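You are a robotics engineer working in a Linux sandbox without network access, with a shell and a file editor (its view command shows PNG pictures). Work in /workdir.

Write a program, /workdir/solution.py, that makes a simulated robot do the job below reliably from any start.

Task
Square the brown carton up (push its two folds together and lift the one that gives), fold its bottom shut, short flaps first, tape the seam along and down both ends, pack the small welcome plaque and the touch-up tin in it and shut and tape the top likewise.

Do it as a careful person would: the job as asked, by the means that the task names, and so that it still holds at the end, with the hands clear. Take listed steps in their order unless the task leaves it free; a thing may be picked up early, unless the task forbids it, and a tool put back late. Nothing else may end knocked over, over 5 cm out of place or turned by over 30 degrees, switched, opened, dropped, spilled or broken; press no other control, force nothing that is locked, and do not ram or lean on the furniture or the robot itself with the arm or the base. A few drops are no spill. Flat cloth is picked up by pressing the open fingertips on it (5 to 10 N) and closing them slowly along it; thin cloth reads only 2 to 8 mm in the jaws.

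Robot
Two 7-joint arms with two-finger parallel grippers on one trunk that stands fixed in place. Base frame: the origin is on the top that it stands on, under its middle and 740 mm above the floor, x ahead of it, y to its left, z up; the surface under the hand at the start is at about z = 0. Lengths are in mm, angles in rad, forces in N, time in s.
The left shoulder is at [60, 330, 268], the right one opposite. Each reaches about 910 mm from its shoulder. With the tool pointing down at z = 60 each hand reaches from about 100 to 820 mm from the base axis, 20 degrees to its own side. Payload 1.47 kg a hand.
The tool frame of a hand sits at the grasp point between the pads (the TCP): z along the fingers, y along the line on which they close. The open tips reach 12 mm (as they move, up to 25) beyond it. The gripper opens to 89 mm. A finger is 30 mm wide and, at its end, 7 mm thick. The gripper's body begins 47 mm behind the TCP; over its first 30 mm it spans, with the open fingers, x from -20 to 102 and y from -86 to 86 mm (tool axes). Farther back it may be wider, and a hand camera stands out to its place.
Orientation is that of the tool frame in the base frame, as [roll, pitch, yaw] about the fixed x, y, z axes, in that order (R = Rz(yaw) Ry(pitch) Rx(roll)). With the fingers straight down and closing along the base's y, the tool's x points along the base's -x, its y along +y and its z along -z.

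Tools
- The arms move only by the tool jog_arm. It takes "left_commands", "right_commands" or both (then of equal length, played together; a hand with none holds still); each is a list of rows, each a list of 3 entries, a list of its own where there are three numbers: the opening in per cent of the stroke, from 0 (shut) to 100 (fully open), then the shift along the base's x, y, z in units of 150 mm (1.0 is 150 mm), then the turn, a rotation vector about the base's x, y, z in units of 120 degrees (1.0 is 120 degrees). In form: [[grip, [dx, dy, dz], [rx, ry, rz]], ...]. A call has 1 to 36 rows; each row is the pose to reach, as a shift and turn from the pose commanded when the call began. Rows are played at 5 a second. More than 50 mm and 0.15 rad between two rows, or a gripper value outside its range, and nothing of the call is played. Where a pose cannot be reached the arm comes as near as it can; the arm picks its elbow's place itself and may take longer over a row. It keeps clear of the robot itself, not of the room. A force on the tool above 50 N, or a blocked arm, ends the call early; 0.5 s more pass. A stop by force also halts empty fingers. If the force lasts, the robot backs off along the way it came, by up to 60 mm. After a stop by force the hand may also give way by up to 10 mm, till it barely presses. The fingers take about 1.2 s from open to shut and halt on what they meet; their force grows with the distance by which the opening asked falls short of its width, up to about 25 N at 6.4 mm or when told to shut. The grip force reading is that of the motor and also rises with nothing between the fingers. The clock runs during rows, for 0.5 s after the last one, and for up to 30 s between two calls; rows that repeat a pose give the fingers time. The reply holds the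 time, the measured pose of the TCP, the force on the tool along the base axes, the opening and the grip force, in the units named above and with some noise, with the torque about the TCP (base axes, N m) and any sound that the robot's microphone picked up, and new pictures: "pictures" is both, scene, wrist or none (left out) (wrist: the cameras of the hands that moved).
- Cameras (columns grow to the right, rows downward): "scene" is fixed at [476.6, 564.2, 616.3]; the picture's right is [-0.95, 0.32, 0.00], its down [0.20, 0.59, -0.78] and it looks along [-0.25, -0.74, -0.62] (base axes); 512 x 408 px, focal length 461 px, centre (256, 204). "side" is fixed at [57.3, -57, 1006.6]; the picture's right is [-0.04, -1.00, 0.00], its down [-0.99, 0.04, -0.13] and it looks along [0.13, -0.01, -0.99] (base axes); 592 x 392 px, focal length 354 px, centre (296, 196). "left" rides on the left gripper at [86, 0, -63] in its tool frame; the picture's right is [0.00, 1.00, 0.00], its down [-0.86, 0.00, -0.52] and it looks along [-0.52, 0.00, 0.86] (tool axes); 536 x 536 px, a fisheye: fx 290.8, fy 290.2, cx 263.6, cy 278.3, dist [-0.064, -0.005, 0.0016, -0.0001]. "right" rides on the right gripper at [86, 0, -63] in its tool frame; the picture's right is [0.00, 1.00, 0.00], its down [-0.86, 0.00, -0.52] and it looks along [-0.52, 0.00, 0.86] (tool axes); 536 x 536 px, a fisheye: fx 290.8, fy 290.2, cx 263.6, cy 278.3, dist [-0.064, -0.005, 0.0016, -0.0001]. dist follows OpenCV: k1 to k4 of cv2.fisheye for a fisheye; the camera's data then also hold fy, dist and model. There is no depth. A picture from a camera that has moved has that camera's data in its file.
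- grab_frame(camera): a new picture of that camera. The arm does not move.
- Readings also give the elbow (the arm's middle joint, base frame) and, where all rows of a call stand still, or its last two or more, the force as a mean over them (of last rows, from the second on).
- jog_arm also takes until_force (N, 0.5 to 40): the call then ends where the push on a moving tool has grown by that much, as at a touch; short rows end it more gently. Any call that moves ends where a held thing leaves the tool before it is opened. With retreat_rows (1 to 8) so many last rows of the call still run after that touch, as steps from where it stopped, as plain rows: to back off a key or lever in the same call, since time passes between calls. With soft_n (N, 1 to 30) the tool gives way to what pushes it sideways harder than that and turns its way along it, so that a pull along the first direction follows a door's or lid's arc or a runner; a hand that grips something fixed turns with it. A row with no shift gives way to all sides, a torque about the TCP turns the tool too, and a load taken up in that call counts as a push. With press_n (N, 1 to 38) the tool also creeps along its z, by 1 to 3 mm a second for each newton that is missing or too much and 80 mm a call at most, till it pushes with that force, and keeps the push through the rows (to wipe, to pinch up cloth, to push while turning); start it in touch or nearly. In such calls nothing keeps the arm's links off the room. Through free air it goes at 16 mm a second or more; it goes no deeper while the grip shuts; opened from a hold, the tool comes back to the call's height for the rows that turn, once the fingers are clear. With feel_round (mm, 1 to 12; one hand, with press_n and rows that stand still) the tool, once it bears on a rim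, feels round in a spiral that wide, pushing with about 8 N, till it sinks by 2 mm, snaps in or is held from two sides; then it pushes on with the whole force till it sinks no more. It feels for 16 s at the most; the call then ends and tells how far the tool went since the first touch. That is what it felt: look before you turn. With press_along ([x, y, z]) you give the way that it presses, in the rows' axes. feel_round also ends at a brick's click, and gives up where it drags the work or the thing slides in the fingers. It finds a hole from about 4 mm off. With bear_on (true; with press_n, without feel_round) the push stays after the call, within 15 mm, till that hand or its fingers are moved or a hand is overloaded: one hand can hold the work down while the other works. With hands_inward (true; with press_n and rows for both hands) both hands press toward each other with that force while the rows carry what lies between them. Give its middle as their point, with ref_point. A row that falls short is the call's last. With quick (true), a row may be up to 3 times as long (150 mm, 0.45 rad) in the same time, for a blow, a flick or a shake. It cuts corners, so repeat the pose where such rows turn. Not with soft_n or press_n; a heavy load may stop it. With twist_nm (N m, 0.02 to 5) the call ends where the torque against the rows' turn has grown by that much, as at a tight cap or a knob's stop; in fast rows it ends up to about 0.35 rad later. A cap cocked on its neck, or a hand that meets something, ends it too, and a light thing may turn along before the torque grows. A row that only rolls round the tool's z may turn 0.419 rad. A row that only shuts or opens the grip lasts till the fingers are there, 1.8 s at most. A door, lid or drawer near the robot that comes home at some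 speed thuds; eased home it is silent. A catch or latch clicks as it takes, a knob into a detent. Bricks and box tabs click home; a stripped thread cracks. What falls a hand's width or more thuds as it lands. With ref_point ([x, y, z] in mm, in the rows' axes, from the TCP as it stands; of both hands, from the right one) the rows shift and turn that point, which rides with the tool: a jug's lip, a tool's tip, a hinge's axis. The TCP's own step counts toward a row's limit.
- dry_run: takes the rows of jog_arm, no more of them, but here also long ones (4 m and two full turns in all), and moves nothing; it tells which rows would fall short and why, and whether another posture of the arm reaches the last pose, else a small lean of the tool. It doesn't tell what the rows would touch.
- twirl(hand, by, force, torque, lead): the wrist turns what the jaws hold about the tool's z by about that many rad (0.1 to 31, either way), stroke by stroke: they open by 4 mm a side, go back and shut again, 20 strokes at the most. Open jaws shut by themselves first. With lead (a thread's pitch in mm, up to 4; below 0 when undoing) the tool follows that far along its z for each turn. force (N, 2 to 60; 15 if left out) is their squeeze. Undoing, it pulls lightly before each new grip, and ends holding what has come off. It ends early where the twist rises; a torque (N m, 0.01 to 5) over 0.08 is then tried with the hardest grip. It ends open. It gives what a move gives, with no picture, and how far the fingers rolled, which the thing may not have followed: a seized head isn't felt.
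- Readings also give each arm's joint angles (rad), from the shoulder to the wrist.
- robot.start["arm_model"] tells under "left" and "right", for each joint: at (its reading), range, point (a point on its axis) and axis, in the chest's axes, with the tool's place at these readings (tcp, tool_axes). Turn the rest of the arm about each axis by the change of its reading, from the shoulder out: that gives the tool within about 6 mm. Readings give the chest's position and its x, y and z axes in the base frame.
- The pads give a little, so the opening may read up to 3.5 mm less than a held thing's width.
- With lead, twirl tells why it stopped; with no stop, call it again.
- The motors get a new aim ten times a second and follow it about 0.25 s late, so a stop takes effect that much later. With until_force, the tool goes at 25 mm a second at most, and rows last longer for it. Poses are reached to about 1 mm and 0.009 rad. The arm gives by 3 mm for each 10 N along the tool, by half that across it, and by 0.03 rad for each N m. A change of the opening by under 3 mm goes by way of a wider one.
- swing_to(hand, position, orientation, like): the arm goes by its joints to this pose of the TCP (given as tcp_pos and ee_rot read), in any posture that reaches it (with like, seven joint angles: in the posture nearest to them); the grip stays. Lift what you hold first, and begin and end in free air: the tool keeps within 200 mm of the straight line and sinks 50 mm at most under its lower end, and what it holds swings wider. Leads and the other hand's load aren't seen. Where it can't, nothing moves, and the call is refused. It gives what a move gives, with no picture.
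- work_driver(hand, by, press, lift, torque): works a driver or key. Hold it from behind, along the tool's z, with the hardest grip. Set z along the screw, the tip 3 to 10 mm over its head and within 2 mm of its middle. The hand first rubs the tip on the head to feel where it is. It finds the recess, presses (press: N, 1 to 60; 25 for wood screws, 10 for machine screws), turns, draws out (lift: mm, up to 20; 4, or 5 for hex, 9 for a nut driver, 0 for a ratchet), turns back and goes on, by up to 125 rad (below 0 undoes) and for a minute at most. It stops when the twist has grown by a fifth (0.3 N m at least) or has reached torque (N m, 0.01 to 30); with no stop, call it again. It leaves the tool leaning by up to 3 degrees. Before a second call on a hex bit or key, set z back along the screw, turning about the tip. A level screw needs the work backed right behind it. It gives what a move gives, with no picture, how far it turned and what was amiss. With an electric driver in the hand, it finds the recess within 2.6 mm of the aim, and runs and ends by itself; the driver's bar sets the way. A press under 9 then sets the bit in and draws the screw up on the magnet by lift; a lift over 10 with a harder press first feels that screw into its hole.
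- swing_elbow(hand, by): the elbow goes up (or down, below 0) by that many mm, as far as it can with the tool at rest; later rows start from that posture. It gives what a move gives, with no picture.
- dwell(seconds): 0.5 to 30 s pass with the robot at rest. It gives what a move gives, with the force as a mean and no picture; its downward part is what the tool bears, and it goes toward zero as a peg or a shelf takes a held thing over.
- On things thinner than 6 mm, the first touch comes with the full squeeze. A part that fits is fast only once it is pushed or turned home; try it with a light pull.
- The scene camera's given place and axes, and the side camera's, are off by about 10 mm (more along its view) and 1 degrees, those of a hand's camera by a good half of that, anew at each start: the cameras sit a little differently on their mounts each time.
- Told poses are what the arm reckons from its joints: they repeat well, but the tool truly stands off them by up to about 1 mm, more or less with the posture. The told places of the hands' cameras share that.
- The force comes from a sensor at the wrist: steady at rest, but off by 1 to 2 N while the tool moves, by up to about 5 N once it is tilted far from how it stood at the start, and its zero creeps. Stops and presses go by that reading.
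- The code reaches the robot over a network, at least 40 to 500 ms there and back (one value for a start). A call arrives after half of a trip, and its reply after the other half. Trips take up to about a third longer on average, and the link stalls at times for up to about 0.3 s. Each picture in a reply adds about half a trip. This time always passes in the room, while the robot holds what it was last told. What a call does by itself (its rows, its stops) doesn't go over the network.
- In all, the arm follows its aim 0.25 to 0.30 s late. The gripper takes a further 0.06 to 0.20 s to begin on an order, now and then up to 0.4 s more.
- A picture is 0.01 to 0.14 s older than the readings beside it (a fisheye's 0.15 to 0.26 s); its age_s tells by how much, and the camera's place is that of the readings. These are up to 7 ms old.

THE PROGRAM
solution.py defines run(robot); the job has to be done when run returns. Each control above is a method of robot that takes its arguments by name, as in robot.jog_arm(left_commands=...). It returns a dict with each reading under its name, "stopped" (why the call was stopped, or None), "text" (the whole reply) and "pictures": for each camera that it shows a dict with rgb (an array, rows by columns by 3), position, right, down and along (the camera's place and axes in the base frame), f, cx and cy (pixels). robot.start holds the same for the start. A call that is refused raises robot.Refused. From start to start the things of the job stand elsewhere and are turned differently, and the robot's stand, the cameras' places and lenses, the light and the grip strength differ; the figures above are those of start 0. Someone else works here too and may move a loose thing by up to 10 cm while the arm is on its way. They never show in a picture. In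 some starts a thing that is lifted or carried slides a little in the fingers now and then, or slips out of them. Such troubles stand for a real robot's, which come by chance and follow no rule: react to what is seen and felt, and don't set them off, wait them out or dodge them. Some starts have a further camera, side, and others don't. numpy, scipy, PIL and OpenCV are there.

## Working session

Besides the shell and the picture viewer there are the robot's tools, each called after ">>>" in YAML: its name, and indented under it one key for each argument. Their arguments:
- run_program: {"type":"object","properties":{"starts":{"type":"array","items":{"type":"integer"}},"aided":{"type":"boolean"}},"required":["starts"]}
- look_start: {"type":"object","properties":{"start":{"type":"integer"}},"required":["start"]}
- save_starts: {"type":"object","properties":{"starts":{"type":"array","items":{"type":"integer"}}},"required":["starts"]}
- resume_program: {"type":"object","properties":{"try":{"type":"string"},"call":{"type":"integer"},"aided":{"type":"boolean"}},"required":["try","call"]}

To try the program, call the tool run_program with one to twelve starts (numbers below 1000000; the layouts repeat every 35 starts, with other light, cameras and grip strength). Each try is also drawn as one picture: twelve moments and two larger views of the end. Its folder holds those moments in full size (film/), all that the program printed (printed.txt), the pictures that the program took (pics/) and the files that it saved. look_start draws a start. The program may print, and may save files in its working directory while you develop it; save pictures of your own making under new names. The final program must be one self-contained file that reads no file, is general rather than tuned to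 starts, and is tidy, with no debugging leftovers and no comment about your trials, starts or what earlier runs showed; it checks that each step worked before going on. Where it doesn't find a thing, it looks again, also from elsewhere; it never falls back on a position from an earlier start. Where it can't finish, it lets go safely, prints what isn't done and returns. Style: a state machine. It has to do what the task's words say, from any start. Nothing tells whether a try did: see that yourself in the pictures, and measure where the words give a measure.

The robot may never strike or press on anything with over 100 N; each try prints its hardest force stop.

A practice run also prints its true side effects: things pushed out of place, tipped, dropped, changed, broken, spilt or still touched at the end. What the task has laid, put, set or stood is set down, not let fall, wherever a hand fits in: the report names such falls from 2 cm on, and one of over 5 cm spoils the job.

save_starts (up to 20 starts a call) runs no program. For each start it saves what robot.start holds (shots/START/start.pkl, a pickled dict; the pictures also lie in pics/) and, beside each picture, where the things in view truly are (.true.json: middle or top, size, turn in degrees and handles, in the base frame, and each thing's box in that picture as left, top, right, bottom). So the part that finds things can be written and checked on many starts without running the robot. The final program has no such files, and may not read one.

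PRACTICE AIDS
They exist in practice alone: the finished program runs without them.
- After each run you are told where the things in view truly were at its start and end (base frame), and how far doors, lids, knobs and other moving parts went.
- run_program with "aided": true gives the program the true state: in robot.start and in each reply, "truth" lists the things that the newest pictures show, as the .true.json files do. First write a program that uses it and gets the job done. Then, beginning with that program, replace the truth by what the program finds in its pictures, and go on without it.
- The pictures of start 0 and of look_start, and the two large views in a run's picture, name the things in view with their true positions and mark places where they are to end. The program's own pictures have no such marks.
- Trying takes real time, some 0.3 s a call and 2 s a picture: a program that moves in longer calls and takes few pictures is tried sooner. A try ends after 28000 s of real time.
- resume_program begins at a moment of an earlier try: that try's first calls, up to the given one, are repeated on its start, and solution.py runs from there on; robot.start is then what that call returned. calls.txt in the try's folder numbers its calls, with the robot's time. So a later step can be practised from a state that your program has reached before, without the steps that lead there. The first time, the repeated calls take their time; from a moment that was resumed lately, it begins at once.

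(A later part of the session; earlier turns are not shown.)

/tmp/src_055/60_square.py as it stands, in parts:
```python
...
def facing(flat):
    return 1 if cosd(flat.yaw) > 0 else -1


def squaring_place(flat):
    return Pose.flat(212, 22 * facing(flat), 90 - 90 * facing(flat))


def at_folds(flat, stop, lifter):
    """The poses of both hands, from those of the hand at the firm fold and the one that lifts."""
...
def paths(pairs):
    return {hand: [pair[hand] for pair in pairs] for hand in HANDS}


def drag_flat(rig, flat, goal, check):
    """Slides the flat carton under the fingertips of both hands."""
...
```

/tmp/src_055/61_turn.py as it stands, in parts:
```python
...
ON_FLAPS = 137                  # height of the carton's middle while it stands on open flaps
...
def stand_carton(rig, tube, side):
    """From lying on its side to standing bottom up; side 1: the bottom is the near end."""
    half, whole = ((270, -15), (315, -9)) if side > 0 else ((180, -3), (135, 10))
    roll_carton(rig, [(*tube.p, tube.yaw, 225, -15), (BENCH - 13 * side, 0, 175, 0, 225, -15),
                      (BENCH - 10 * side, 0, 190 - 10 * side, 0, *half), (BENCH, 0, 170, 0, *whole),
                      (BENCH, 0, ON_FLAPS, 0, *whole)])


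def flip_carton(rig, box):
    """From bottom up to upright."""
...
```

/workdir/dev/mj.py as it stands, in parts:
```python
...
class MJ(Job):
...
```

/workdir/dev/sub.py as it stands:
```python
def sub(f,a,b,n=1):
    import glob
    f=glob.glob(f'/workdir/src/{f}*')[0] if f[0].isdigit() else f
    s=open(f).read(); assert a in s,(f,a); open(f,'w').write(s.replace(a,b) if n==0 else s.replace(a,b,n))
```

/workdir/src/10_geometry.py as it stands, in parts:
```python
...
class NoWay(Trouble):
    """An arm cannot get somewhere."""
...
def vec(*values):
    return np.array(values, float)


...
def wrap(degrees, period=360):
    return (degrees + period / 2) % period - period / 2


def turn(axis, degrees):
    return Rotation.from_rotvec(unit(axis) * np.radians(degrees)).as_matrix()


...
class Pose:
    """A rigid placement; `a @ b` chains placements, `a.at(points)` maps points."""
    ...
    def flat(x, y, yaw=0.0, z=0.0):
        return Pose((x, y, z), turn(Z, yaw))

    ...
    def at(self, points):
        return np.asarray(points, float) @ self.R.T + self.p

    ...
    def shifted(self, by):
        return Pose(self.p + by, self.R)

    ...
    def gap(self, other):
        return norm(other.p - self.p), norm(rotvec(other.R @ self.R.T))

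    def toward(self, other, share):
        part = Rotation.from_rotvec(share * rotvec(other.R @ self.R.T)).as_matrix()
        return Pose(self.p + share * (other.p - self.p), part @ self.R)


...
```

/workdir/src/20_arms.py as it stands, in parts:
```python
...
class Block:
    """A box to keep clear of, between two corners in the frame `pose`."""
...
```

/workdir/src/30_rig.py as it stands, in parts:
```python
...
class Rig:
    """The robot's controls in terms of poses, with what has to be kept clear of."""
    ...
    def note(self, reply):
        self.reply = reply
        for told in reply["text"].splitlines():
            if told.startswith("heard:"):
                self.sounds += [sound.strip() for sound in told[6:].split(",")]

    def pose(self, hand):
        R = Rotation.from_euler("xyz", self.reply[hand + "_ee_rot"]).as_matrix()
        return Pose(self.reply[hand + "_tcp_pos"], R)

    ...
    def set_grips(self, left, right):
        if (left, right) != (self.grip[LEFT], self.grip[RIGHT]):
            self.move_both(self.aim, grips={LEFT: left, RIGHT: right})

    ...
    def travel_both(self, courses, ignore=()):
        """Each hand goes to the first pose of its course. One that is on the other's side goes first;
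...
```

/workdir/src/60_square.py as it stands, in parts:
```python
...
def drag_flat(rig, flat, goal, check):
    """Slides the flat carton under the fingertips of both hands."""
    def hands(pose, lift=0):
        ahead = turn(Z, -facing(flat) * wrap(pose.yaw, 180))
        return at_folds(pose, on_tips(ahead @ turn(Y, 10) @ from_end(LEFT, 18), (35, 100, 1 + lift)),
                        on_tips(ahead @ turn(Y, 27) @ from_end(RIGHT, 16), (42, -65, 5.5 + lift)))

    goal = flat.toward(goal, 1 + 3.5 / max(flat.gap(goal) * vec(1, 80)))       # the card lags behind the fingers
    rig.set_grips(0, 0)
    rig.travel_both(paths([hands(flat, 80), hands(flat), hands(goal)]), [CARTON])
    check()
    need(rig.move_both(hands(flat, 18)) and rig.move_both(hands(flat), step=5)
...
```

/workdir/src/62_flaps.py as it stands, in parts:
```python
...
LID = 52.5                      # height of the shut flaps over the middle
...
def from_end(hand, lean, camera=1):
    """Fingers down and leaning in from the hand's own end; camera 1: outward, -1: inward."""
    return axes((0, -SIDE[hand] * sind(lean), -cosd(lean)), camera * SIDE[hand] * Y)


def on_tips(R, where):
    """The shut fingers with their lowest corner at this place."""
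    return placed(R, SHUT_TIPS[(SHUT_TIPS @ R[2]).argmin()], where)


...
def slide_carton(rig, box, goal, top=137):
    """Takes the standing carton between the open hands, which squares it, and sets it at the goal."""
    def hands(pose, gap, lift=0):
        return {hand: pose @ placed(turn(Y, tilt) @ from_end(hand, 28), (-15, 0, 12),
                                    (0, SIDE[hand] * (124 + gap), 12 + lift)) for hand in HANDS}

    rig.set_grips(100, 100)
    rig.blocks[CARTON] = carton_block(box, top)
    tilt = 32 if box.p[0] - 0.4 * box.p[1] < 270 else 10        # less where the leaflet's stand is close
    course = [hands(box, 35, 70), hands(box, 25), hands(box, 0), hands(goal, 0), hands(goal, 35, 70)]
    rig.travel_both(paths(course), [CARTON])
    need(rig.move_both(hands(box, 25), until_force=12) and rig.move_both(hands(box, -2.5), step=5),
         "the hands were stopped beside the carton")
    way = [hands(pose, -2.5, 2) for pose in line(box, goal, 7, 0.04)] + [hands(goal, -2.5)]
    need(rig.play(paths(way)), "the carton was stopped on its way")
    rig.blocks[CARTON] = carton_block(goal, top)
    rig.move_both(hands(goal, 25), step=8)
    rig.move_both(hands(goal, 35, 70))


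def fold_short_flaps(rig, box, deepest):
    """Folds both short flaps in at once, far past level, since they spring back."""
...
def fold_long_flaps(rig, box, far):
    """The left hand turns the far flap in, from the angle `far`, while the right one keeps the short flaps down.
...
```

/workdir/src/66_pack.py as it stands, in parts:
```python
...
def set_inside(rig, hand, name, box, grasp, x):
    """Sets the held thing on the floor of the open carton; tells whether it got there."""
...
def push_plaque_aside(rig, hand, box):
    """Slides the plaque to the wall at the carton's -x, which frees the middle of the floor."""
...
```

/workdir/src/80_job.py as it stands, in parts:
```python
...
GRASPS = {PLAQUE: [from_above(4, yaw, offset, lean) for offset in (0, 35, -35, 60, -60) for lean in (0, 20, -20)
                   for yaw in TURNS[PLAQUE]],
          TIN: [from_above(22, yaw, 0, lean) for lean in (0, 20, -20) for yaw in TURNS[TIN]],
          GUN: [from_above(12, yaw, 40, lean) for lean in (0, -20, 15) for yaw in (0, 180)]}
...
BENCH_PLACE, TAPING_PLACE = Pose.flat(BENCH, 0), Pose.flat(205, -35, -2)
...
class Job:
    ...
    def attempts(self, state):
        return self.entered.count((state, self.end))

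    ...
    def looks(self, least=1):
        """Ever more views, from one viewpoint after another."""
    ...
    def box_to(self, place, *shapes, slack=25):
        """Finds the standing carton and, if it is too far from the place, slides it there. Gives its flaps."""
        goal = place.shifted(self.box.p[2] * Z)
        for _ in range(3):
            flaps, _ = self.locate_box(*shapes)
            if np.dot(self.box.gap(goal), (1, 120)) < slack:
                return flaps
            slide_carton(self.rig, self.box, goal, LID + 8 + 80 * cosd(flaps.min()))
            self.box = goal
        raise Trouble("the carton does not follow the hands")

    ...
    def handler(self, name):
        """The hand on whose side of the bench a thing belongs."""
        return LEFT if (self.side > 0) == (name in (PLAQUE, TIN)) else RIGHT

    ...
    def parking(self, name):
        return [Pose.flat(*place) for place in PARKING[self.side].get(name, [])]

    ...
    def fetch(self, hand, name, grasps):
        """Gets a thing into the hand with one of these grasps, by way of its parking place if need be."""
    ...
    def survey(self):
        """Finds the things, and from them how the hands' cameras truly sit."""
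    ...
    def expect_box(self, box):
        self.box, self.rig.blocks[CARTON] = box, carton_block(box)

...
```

View /workdir/runs/078_start1113/film.png

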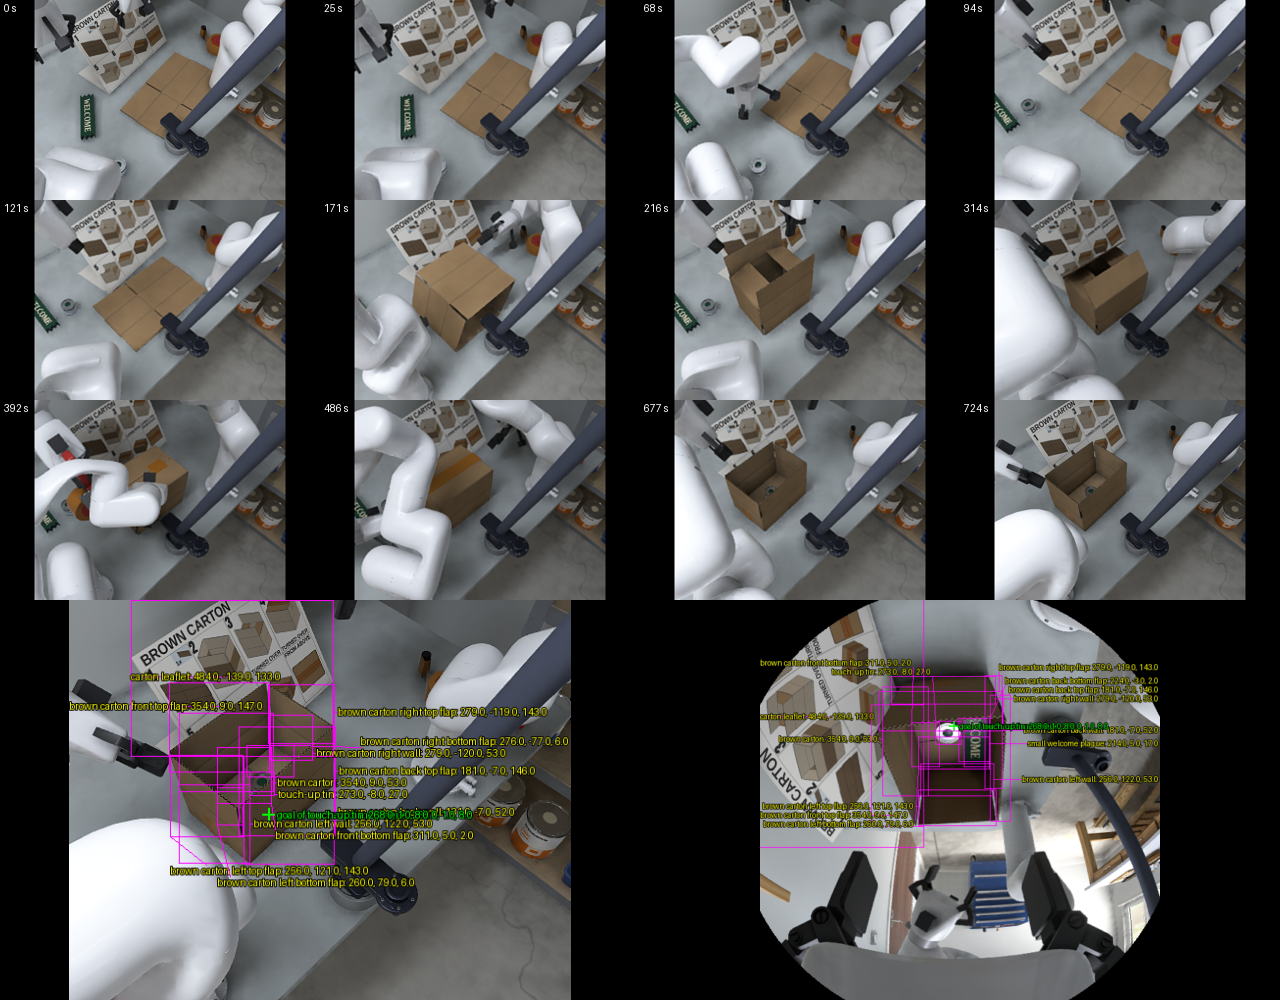

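```bash
cd /workdir; cat src/61_turn.py; grep -l "has been moved" runs/*/printed.txt; cat runs/0[5-7]*/printed.txt | grep -v "^DROP\|packed and taped" | sed 's/\[.*\]//' | sort | uniq -c | sort -rn | head -50
```

```text
# ---------------------------------------------------------------- turning the carton over
# A hold is (x, y, z, yaw, roll, lean, gap): the point between the hands and the carton's heading,
# how the hands are rolled about its length and lean on its ends, and their distance from those.

BENCH = 245                     # how far ahead both hands can roll freely
ON_FLAPS = 137                  # height of the carton's middle while it stands on open flaps
SQUEEZE = -3


def holding(hand, hold):
    x, y, z, yaw, roll, lean, gap = hold
    R = turn(Y, roll) @ axes((0, -SIDE[hand] * cosd(lean), -sind(lean)), Z)
    return Pose.flat(x, y, yaw, z) @ placed(R, (0, 0, 23.2), SIDE[hand] * (124 + gap + 15 * abs(sind(lean))) * Y)


def carry(rig, holds, step, **options):
    way = []
    for start, end in zip(holds, holds[1:]):
        count = max(len(line(holding(hand, start), holding(hand, end), step, 0.1)) for hand in HANDS)
        way += list(np.linspace(start, end, count + 1)[1:])
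    return rig.play({hand: [holding(hand, hold) for hold in way] for hand in HANDS}, **options)


def roll_carton(rig, places):
    """Takes the carton between the fingertips, carries it through these holds and lets go."""
    holds = [(*places[0], 42)] + [(*place, SQUEEZE) for place in places] + [(*places[-1], 25)]
    rig.set_grips(50, 50)
    rig.travel_both({hand: [holding(hand, hold) for hold in holds] for hand in HANDS}, [CARTON])
    before = rig.force(LEFT) - rig.force(RIGHT)
    held = carry(rig, holds[:2], 5, until_force=30) and (rig.force(LEFT) - rig.force(RIGHT) - before)[1] > 7
    if not held:
        carry(rig, holds[1::-1], 5)
    need(held, "the hands do not feel the carton between them")
    need(carry(rig, holds[1:-2], 20) and carry(rig, holds[-3:-1], 8), "the carton was stopped on its way")
    carry(rig, holds[-2:], 5)


def stand_carton(rig, tube, side):
    """From lying on its side to standing bottom up; side 1: the bottom is the near end."""
    half, whole = ((270, -15), (315, -9)) if side > 0 else ((180, -3), (135, 10))
    roll_carton(rig, [(*tube.p, tube.yaw, 225, -15), (BENCH - 13 * side, 0, 175, 0, 225, -15),
                      (BENCH - 10 * side, 0, 190 - 10 * side, 0, *half), (BENCH, 0, 170, 0, *whole),
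                      (BENCH, 0, ON_FLAPS, 0, *whole)])


def flip_carton(rig, box):
    """From bottom up to upright."""
    roll_carton(rig, [(*box.p[:2], 120, box.yaw, 235, -15), (BENCH, 0, 200, 0, 235, -15),
                      (BENCH + 10, 0, 220, 0, 190, -7.5), (BENCH + 10, 0, 220, 0, 145, 0),
                      (BENCH + 10, 0, 220, 0, 100, 7.5), (BENCH, 0, 200, 0, 55, 15),
                      (BENCH, 0, 100, 0, 55, 18), (BENCH, 0, 69, 0, 55, 18)])


runs/047_start30/printed.txt
runs/047_start8/printed.txt
     18 right_gun (bottom): the right arm finds no way to 
     16 right_gun (top): the tape gun is not to be seen
     14 right_gun (bottom): the tape gun is not to be seen
     10 Traceback (most recent call last):
     10 Not done: square the carton up, fold the bottom shut, tape the bottom, pack the plaque, pack the tin, fold the top shut, tape the top
      9 tack (bottom): the right arm finds no way to 
      8 right_gun (top): the fingers do not get round the tape gun on its hub
      8 right_gun (bottom): the tape gun on its hub cannot be brought to its place
      8 fold_short (top): the right arm finds no way to 
      8 centre_carton (bottom): the left arm finds no way to 
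      7 first (bottom): lost
      7 clear_bench (bottom): dropped
      7 centre_carton (bottom): the right arm finds no way to 
      7   File "<frozen runpy>", line 88, in _run_code
      6 tape_again (top): the right arm finds no way to 
      6 stand_bottom_up (bottom): the right arm finds no way to 
      6 square_carton (bottom): a fold has slipped off its finger
      6 right_gun (6): the tape gun is not to be seen
      6 pack_tin (top): the tin has slipped out of the hand
      6 pack_plaque (top): the plaque has slipped out of the hand
      6 clear_bench (bottom): the plaque has slipped out of the hand
      6   File "<frozen runpy>", line 203, in _run_module_as_main
      6     raise NoWay(f"the {hand} arm finds no way to {courses.p.round()}")
      6     got = runpy.run_path("solution.py")(Robot())
      5 tape (bottom): the tape gun is not to be seen
      5 tape (bottom): the left hand cannot move the tape gun
      5 tack (top): the tape gun is not to be seen
      5 pack_tin (top): the fingers do not get round the tin
      5 pack_plaque (top): the plaque is not to be seen
      5 pack_plaque (top): the left hand cannot move the plaque
      5 clear_bench (bottom): the fingers do not get round the tin
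      5 Not done: tape the top
      5 Not done: tape the bottom, pack the plaque, pack the tin, fold the top shut, tape the top
      5 
      4 return_gun (bottom): dropped
      4 <run_path>.NoWay: the left arm finds no way to 
      4   File "solution.py", line 560, in travel
      4   File "solution.py", line 1580, in take
      4     grasp = grasps
      4     ^^^^
      4                    ~~~~~~~~~~^^^^^^^^^^^^^^^^^^^^^^^^^^^^^^^^^^^^^^^^^^^^^^^^^^^^^^^^^^^^^^^
      3 tack (top): dropped
      3 tack (bottom): the right arm was stopped on its way
      3 pack_plaque (top): the fingers do not get round the plaque
      3 clear_bench (bottom): the tin has slipped out of the hand
      3 centre_carton (bottom): the flat carton does not follow the hands
      3 NameError: name 'seen' is not defined
      3   File "solution.py", line 1921, in run
      3   File "solution.py", line 1739, in run
```

```bash
cd /workdir; sed -n 28,80p dev/mj.py; cat dev/mock.py; sed -n 56,115p src/62_flaps.py; sed -n 60,95p src/60_square.py
```

```text
    for (n,k),v in pickle.load(open('/workdir/dev/seen.pkl','rb')).items():
        if n==s: o[k]=Pose.flat(*v)
    if s==16: o[GUN]=Pose.flat(234,544,186)
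    if s==27: o[GUN]=Pose.flat(215,535,200)
    return o
class MJ(Job):
    def __init__(s,n,noise=0):
        st=pickle.load(open(f'/workdir/shots/{n%35}/start.pkl','rb')); s.rng=np.random.default_rng(n); s.noise=noise
        m=Mock(st['left_joint angles'],st['right_joint angles']); Job.__init__(s,m); m.rig=s.rig; s.true=layout(n%35); s.ATTEMPTS=2; s.rig.random=s.rng
    def jit(s): return Pose.flat(*s.rng.uniform(-1,1,3)*(1,1,.3)*s.noise)
    def spot(s,name,views):
        P=(s.lying.get(name) or s.true[name])@(s.jit() if name==CARTON else Pose()); s.note(name,P); return Figure(BROWN,flat_parts,P)
    def still_there(s,*a): return True
    def locate_carton(s,figure_at,shapes):
        for views in s.looks(): break
        f=figure_at(s.box@s.jit(),shapes[0])
        if len(f.values)==4: f.values[1]-=25*s.side; f.values[3]=90-18*s.side
        s.box=f.pose.shifted(s.box.p[2]*Z); s.rig.blocks[CARTON]=[Block(*bounds(f.build(*f.values[3:])),f.pose)]; return f.values[3:],views
def search(*a): return []
def fit(*a,**k): pass
if os.path.exists('/workdir/dev/mj2.py') if (os:=__import__('os')) else 0: exec(open('/workdir/dev/mj2.py').read())
if __name__=='__main__':
    LOUD='-v' in sys.argv
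    if '-w' not in sys.argv:
        _print=print
        def print(*a,**k):
            if a[0]!='  ' and not str(a[0]).startswith(('Not done','The carton is')): _print(*a,**k)
    for n in [int(a) for a in sys.argv[2:] if a[0]!='-']:
        t=time.time(); j=MJ(n,float(sys.argv[1])); j.run(); print('start',n,'ended in',STATE,j.end,'calls',j.rig.robot.n,'swings',j.rig.robot.sw,'carried',j.rig.robot.hi if '-r' in sys.argv else max(j.rig.robot.hi+[0]),'edge %.0f'%j.rig.robot.out,'cpu %.0f'%(time.time()-t),flush=True)
exec(open('/workdir/dev/off.py').read())
def log(*a): print(*a)
class Mock:
    """kinematic stand-in for the robot: reports reach, joint room and arm-arm / room clearance"""
    class Refused(Exception): pass
    def __init__(s,qL=(0.222,0.339,0.459,1.562,-0.154,1.281,-2.44),qR=(1.23,-0.92,-0.674,2.244,-0.522,1.679,-2.424),quiet=True):
        s.q={'left':vec(*qL),'right':vec(*qR)}; s.w={h:88.8 for h in HANDS}; s.t=0; s.n=0; s.rig=None; s.quiet=quiet; s.start=s.reply()
    def reply(s):
        r={'stopped':None,'text':'','clock':s.t,'pictures':{}}
        for h in HANDS:
            P=tool_pose(h,s.q[h]); r.update({h+'_tcp_pos':P.p,h+'_ee_rot':Rotation.from_matrix(P.R).as_euler('xyz'),h+'_joint angles':s.q[h],h+'_gripper_width':s.w[h],h+'_force':(0,0,0)})
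        return r
    def jog_arm(s,**kw):
        s.n+=1; hs=[h for h in HANDS if h+'_commands' in kw]; P0={h:tool_pose(h,s.q[h]) for h in hs}; worst={h:[9,999,999,True] for h in hs}
        for k in range(len(kw[hs[0]+'_commands'])):
            s.t+=.2
            for h in hs:
                g,d,r=kw[h+'_commands'][k]; s.w[h]=g*.888
                q,ok=reach(h,Pose(P0[h].p+150*vec(*d),Rotation.from_rotvec(np.radians(120)*vec(*r)).as_matrix()@P0[h].R),s.q[h],12); s.q[h]=q[0]; worst[h][3]&=ok[0]
            for h in hs:
                w=worst[h]; w[0]=min(w[0],joint_room(s.q[h])); sp=s.rig.space(h,['carton','box','low',PLAQUE,TIN,GUN],True); w[1]=min(w[1],sp.clearance(s.q[h])[0])
                c,r,_=arm_balls(h,s.q[h],s.rig.tool_balls(h)); w[2]=min(w[2],ball_gaps(c,r,*arm_balls(OTHER[h],s.q[OTHER[h]],s.rig.tool_balls(OTHER[h]))[:2])[0])
        s.t+=1
        for h,w in worst.items():
            if not s.quiet or w[0]<.15 or w[1]<10 or w[2]<15 or not w[3]:
                import traceback; fr=[f for f in traceback.extract_stack() if f.name not in('play','move','move_both','shift','jog_arm','set_grip','<module>')]
                print('  ',s.n,'/'.join(f'{f.name}:{f.lineno}' for f in fr[-2:]),h,tool_pose(h,s.q[h]).p.round(),'room %.2f clear %.0f arms %.0f'%tuple(w[:3]),'' if w[3] else 'UNREACHED')
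        return s.reply()
    def swing_to(s,hand,like,**kw): s.n+=1; s.t+=2.5; s.q[hand]=vec(*like); s.sw=getattr(s,'sw',0)+1; s.out=min([getattr(s,'out',99)]+[v.distance(s.rig.space(hand).load_middle(vec(*like)))[0] for v in s.rig.voids if len(s.rig.load[hand])]); s.hi=getattr(s,'hi',[])+[round(kw['position'][2])]*(len(s.rig.load[hand])>0); return s.reply()
    def dwell(s,seconds): s.t+=seconds; return s.reply()
def mock_rig(**kw):
    m=Mock(**kw); rig=Rig(m); m.rig=rig; rig.blocks=room(); rig.picture=lambda c:None; return rig
_post=Space.postures
def _p(s,poses,now,seeds=40,beside=None):
    s.report=None; r=_post(s,poses,now,seeds,beside)
    if not r and LOUD:
        print("   no posture",s.hand,s.report and [tuple(map(float,r)) for r in s.report])
        for k,p in enumerate(poses):
            s.report=None; _post(s,[p],now,60); a=s.report; o=s.other; s.other=None; s.report=None; _post(s,[p],now,60); print('     ',k,p.p.round(),a and tuple(map(float,a[0][:2])),'alone',s.report and tuple(map(float,s.report[0][:2]))); s.other=o
    return r
Space.postures=_p; LOUD=True
    """Folds both short flaps in at once, far past level, since they spring back."""
    def pushing(hand, angle):
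        R = turn(Y, np.interp(angle, (0, 80), (8, 0))) @ from_end(hand, np.interp(angle, (100, 160), (15, 0)))
        return box @ on_flap(R, vec(0, 122 * SIDE[hand], 46.5), SIDE[hand] * Y, angle, 58)

    def fold(angles, **options):
        return rig.play({hand: [pushing(hand, angle) for angle in angles] for hand in HANDS}, **options)

    rig.set_grips(0, 0)
    rig.blocks[CARTON] = carton_block(box)
    rig.travel_both({hand: [pushing(hand, -25).shifted(50 * Z)] + [pushing(hand, angle) for angle in (-25, 60, deepest)]
                     for hand in HANDS}, [CARTON])
    need(fold(range(-25, 16, 5), until_force=15) and fold(range(20, 106, 5)), "a short flap does not give")
    folded = fold(range(110, deepest + 1, 4), until_force=10)
    fold(range(110, 49, -10))
    rig.move_both({hand: pushing(hand, 50).shifted(80 * Z) for hand in HANDS})
    need(folded, "a short flap met something")


def fold_long_flaps(rig, box, far):
    """The left hand turns the far flap in, from the angle `far`, while the right one keeps the short flaps down.
    Still holding the carton by that flap, it lets the right one crease both flaps."""
    def pinching(angle, y=109):
        along, _ = flap_axes(X, angle)
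        return box @ Pose(vec(87, y, 50.5) + 69 * along, axes(-Y * cosd(6) + along * sind(6), -along))

    def keeping(height):
        return box @ placed(axes(-Z, -X), (0, 0, 12), (-38, 0, height))

    def pushing(side, angle):
        R = axes((0, sind(22), -cosd(22)), -Y)
        radius = np.interp(angle, (20, 70), (66, 56))
        return box @ on_flap(R, vec(87 * side, 10, 50.5), side * X, angle, radius)

    rig.set_grips(45, 100)
    rig.blocks[CARTON] = carton_block(box)
    rig.travel(LEFT, [pinching(far, 175), pinching(far), pinching(66), pinching(66, 175)],
               ignore=[CARTON], alone=True)
    over_near, over_far = pushing(-1, -15).shifted(50 * Z), pushing(1, 45).shifted(40 * Z)
    rig.travel(RIGHT, [keeping(175), keeping(44), keeping(175)], ignore=[CARTON], alone=True)
    need(rig.move(LEFT, pinching(far), until_force=10), "the hand was stopped at the long flap")
    rig.set_grip(LEFT, 0)
    need(rig.move(RIGHT, keeping(43), until_force=25), "the short flaps cannot be held down")
    need(rig.move(LEFT, *map(pinching, np.linspace(far + 2, 62, 21)), until_force=18), "a long flap jams")
    rig.move(RIGHT, keeping(175))
    rig.set_grip(RIGHT, 0)
    rig.travel(RIGHT, [over_near, pushing(-1, -15), pushing(-1, 90), over_far, pushing(1, 90)], ignore=[CARTON])
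    rig.move(RIGHT, pushing(-1, -15))
    need(rig.move(RIGHT, *[pushing(-1, angle) for angle in range(-10, 61, 5)], until_force=18), "a long flap jams")
    rig.move(RIGHT, *[pushing(-1, angle) for angle in (68, 76, 84, 89, 93, 93, 80, 65, 50, 35)], over_far)
    rig.move(RIGHT, pushing(1, 45), pushing(1, 55))
    rig.move_both({LEFT: pinching(66), RIGHT: pushing(1, 66)}, step=4)
    rig.move_both({LEFT: pinching(66), RIGHT: pushing(1, 70)}, step=1, grips={LEFT: 23})
    rig.move(LEFT, pinching(66, 175), step=12)
    rig.move(RIGHT, *[pushing(1, angle) for angle in (76, 84, 89, 93, 93, 80, 65, 50, 35)], over_far)
    rig.blocks[CARTON] = carton_block(box, 118)


        return lifter(-122 - 170 * cosd(angle), 170 * sind(angle) + np.interp(angle, (100, 140), (5, 8)) + lift)

    def squeeze():
        return (rig.force(LEFT) - rig.force(RIGHT))[1] / 2

    away = stop(37, 60, 290)
    course = [at_folds(flat, stop(4, 80, 134), lifter(-306, 80)), at_folds(flat, stop(4, 8, 134), lifter(-306, 12)),
              at_folds(flat, stop(4, 1), lifter(-240, 125)), at_folds(flat, stop(37, 1), leaning(100)),
              at_folds(flat, away, leaning(140))]
    stop_hand, lifting_hand = course[0]
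    rig.set_grips(*[100 * (hand == lifting_hand) for hand in HANDS])
    rig.travel_both(paths(course), [CARTON])
    check()
    rig.move_both(course[1], step=20)
    rig.move_both(at_folds(flat, stop(4, -2.5, 134), lifter(-306, 0)), step=3)
    stop_level = rig.pose(stop_hand).at(SHUT_TIPS)[:, 2].min() + 0.7
    lifter_level = rig.pose(lifting_hand).at(edge * (1, facing(flat), 1))[2] + 2.1 + bias
    need(stop_level < 3.5, "a finger came down on the carton")
    rig.move_both(at_folds(flat, stop(4, stop_level, 134), lifter(-306, lifter_level + 6)))
    slack = squeeze()
    rig.move_both(rising(2), step=4)
    for angles, least in (((2.1, 2.2, 2.3, 2.4, 2.5, 3, 3.5, 4, 5, 6), 4), (range(8, 21, 2), 2)):
        need(rig.play(paths([rising(angle) for angle in angles])) and squeeze() - slack > least,
             "a fold has slipped off its finger")
    need(rig.play(paths([rising(angle) for angle in range(23, 105, 3)])), "the carton does not open")
    rig.move_both(at_folds(flat, stop(37, 1, 124), leaning(107, -2)), step=3)
    rig.move_both(at_folds(flat, stop(37, 3, 135), leaning(107, -2)))
    rig.move_both(at_folds(flat, away, leaning(107, -2)))
    bends = [leaning(angle) for angle in range(107, 138, 3)]
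    bends += [leaning(angle, np.interp(angle, (90, 125), (3, 0))) for angle in range(137, 84, -4)]
    rig.play(paths([at_folds(flat, away, pose) for pose in bends]))
    rig.move_both(at_folds(flat, away, bends[-1].shifted((0, -30, 60))))
```

```bash
cd /workdir; export OMP_NUM_THREADS=1; cat > /tmp/e.py <<'E'
exec(open('dev/sub.py').read())
s=open('src/30_rig.py').read().rstrip('\n')+'''

    def travel_somehow(self, options, courses, ignore):
        """Like travel_both with the courses of the first option that has a way; gives that option."""
        for option in options:
            with contextlib.suppress(NoWay):
                self.travel_both(courses(option), ignore)
                return option
        raise NoWay("the hands find no way to the " + " and the ".join(ignore))


'''
open('src/30_rig.py','w').write(s)
sub('60','''    def hands(pose, lift=0):
        ahead = turn(Z, -facing(flat) * wrap(pose.yaw, 180))
        return at_folds(pose, on_tips(ahead @ turn(Y, 10) @ from_end(LEFT, 18), (35, 100, 1 + lift)),
                        on_tips(ahead @ turn(Y, 27) @ from_end(RIGHT, 16), (42, -65, 5.5 + lift)))

    goal = flat.toward(goal, 1 + 3.5 / max(flat.gap(goal) * vec(1, 80)))       # the card lags behind the fingers
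    rig.set_grips(0, 0)
    rig.travel_both(paths([hands(flat, 80), hands(flat), hands(goal)]), [CARTON])
''','''    def pressing(x, back, tilt, pose, lift=0):
        ahead = turn(Z, -facing(flat) * wrap(pose.yaw, 180))
        return at_folds(pose, on_tips(ahead @ turn(Y, 10) @ from_end(LEFT, 18), (x, 100 - back, 1 + back / 35 + lift)),
                        on_tips(ahead @ turn(Y, tilt) @ from_end(RIGHT, 16), (x + 7, -65 - back, 5.5 + lift)))

    goal = flat.toward(goal, 1 + 3.5 / max(flat.gap(goal) * vec(1, 80)))       # the card lags behind the fingers
    options = [functools.partial(pressing, x, back, tilt)
               for back in (0, 60, 120) for x in (35, -30) for tilt in (27, 10)]
    rig.set_grips(0, 0)
    hands = rig.travel_somehow(options, lambda at: paths([at(flat, 80), at(flat), at(goal)]), [CARTON])
''')
sub('62','''    def hands(pose, gap, lift=0):
''','''    def clasping(tilt, pose, gap, lift=0):
''')
sub('62','''    tilt = 32 if box.p[0] - 0.4 * box.p[1] < 270 else 10        # less where the leaflet's stand is close
    course = [hands(box, 35, 70), hands(box, 25), hands(box, 0), hands(goal, 0), hands(goal, 35, 70)]
    rig.travel_both(paths(course), [CARTON])
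''','''    stages = (box, 35, 70), (box, 25), (box, 0), (goal, 0), (goal, 35, 70)
    hands = rig.travel_somehow([functools.partial(clasping, tilt) for tilt in (32, 20, 10, -5, -20, 45)],
                               lambda at: paths([at(*stage) for stage in stages]), [CARTON])
''')
sub('80','''        """Finds the standing carton and, if it is too far from the place, slides it there. Gives its flaps."""
        goal = place.shifted(self.box.p[2] * Z)
''','''        """Finds the standing carton and, if it is too far from the place, slides it there. Gives its flaps.
        A state that has failed before gets less slack."""
        goal, slack = place.shifted(self.box.p[2] * Z), slack if self.attempts(self.retry) < 2 else 15
''')
E
python3 /tmp/e.py; cat > dev/t_move.py <<'E'
import sys; A=sys.argv; __name__='x'
exec(open('/workdir/dev/mj.py').read())
LOUD='-v' in A; _print=print
def print(*a,**k):
    if a[0]!='  ' or '-w' in A: _print(*a,**k)
_ts=Rig.travel_somehow
def ts(s,*a):
    global OPT
    r=_ts(s,*a); OPT=r.args; return r
Rig.travel_somehow=ts
for n in eval(A[2]):
    r=np.random.default_rng(n); L=(16,27)[n%2] if n%7==0 else n%35; j=MJ(L); j.survey(); rig=j.rig; OPT=None
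    for k in (PLAQUE,TIN): j.note(k,j.parking(k)[0])
    t=time.time()
    try:
        if A[1]=='flat':
            f=j.lying[CARTON]; d=turn(Z,r.uniform(0,360))@X*r.uniform(60,100); P=Pose.flat(*(f.p+d)[:2],f.yaw+r.uniform(-30,30)); j.note(CARTON,P)
            next(j.looks()); drag_flat(rig,P,squaring_place(f),lambda:0)
        elif A[1]=='tube':
            P=Pose.flat(*(vec(212,-3*j.side,0)+r.uniform(-1,1,3)*(25,35,10)),89); rig.blocks[CARTON]=[Block((-137,-160,-89),(137,160,89),P)]
            next(j.looks()); stand_carton(rig,P,j.side)
        else:
            sz={'slide':(80,80,25),'pack':(45,45,14),'short':(18,18,5),'long':(25,25,7),'flip':(11,11,3)}[A[1]]
            P=Pose.flat(*(vec(235 if A[1]=='slide' else 245,0,0)+r.uniform(-1,1,3)*sz),LID if A[1]=='pack' else ON_FLAPS if A[1]=='flip' else (LID,ON_FLAPS)[n%2]); j.expect_box(P); next(j.looks())
            if A[1]=='slide': slide_carton(rig,P,(BENCH_PLACE,TAPING_PLACE)[n//2%2].shifted(P.p[2]*Z))
            if A[1]=='short': fold_short_flaps(rig,P,150)
            if A[1]=='long': fold_long_flaps(rig,P,0)
            if A[1]=='flip': flip_carton(rig,P)
            if A[1]=='pack':
                h=j.handler(PLAQUE); j.fetch(h,PLAQUE,GRASPS[PLAQUE][:2]); set_inside(rig,h,PLAQUE,P,j.held[h][1],0); push_plaque_aside(rig,h,P@Pose.flat(0,0,180*(n%3==0)))
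        res='ok'
    except Trouble as e: res='FAIL '+str(e)
    _print(n,'L',L,P.p.round(),round(P.yaw),OPT,res,'%.0fs'%(time.time()-t),flush=True)
E
(python3 dev/t_move.py flat "range(70)" > /tmp/f.txt 2>&1 &  python3 dev/t_move.py slide "range(70)" > /tmp/s.txt 2>&1; wait); grep -v "(35, 0, 27) ok" /tmp/f.txt; grep -v "(32,) ok" /tmp/s.txt
```

```text
0 L 16 [90. 22.  0.] 139 (35, 120, 27) ok 3s
1 L 1 [ 39. -63.   0.] -25 None FAIL the hands find no way to the carton 3s
3 L 3 [252. -40.   0.] 2 (35, 0, 10) ok 1s
4 L 4 [ 224. -155.    0.] 34 (35, 0, 10) ok 1s
11 L 11 [239. -54.   0.] 24 (35, 0, 10) ok 1s
15 L 15 [ 180. -265.    0.] -14 None FAIL the hands find no way to the carton 31s
16 L 16 [65. 44.  0.] 143 None FAIL the hands find no way to the carton 4s
18 L 18 [ 76. -84.   0.] -13 None FAIL the hands find no way to the carton 3s
23 L 23 [ 190. -233.    0.] -46 None FAIL the hands find no way to the carton 9s
24 L 24 [100.  10.   0.] -3 (35, 60, 27) ok 2s
27 L 27 [131.   7.   0.] 150 (35, 60, 27) ok 2s
31 L 31 [231. -91.   0.] 41 (35, 0, 10) ok 1s
33 L 33 [  90. -121.    0.] 21 (35, 60, 27) ok 2s
35 L 27 [113. 143.   0.] -161 None FAIL the hands find no way to the carton 11s
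39 L 4 [  67. -128.    0.] -17 None FAIL the hands find no way to the carton 3s
41 L 6 [ 272. -131.    0.] -16 (-30, 0, 27) ok 2s
48 L 13 [ 76. -89.   0.] 13 (35, 120, 27) ok 4s
49 L 27 [ 99. 140.   0.] 167 (35, 60, 27) ok 2s
52 L 17 [  76. -136.    0.] -10 None FAIL the hands find no way to the carton 3s
59 L 24 [  58. -106.    0.] -30 None FAIL the hands find no way to the carton 3s
61 L 26 [98. 28.  0.] -7 (35, 60, 27) ok 2s
63 L 27 [61. 39.  0.] 155 None FAIL the hands find no way to the carton 5s
65 L 30 [ 287. -205.    0.] -6 (-30, 0, 27) ok 2s
66 L 31 [258. -95.   0.] 5 (35, 0, 10) ok 1s
68 L 33 [  75. -141.    0.] 7 None FAIL the hands find no way to the carton 3s
69 L 34 [  77. -176.    0.] 22 None FAIL the hands find no way to the carton 6s
0 L 16 [257. -37.  52.] -23 (45,) ok 2s
2 L 2 [197. -32.  52.] 16 None FAIL the hands find no way to the carton 2s
3 L 3 [169. -42. 137.] 15 (45,) ok 3s
4 L 4 [306.   2.  52.] 24 None FAIL the hands find no way to the carton 3s
9 L 9 [294. -34. 137.] 5 (20,) ok 1s
10 L 10 [308. -47.  52.] 16 None FAIL the hands find no way to the carton 3s
12 L 12 [195.  71.  52.] -16 (45,) ok 2s
13 L 13 [293.  57. 137.] 16 (10,) ok 2s
17 L 17 [290. -54. 137.] 3 (20,) ok 1s
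20 L 20 [200.  -6.  52.] -19 None FAIL the hands find no way to the carton 2s
22 L 22 [214. -48.  52.] -21 None FAIL the hands find no way to the carton 2s
25 L 25 [181. -80. 137.] -14 None FAIL the hands find no way to the carton 2s
26 L 26 [234. -42.  52.] -22 None FAIL the hands find no way to the carton 2s
30 L 30 [193. -11.  52.] -20 None FAIL the hands find no way to the carton 1s
31 L 31 [300. -69. 137.] 9 (10,) ok 2s
33 L 33 [226.  11. 137.] 20 None FAIL the hands find no way to the carton 3s
34 L 34 [156.  60.  52.] -13 (45,) ok 2s
35 L 27 [209.  -7. 137.] 22 None FAIL the hands find no way to the carton 3s
36 L 1 [184. -16.  52.] 20 None FAIL the hands find no way to the carton 2s
40 L 5 [272.  31.  52.] 22 None FAIL the hands find no way to the carton 3s
43 L 8 [259. -73. 137.] -24 None FAIL the hands find no way to the carton 3s
45 L 10 [247.   5. 137.] 13 (20,) ok 1s
46 L 11 [300. -68.  52.] -11 None FAIL the hands find no way to the carton 4s
50 L 15 [281.  53.  52.] 2 (20,) ok 1s
54 L 19 [191.   3.  52.] -21 None FAIL the hands find no way to the carton 1s
57 L 22 [264.  -5. 137.] 17 (10,) ok 2s
60 L 25 [207. -76.  52.] -22 None FAIL the hands find no way to the carton 2s
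64 L 29 [306.   4.  52.] -22 (20,) ok 1s
66 L 31 [303.  31.  52.] -21 (20,) ok 2s
69 L 34 [248.   4. 137.] 18 None FAIL the hands find no way to the carton 3s
```

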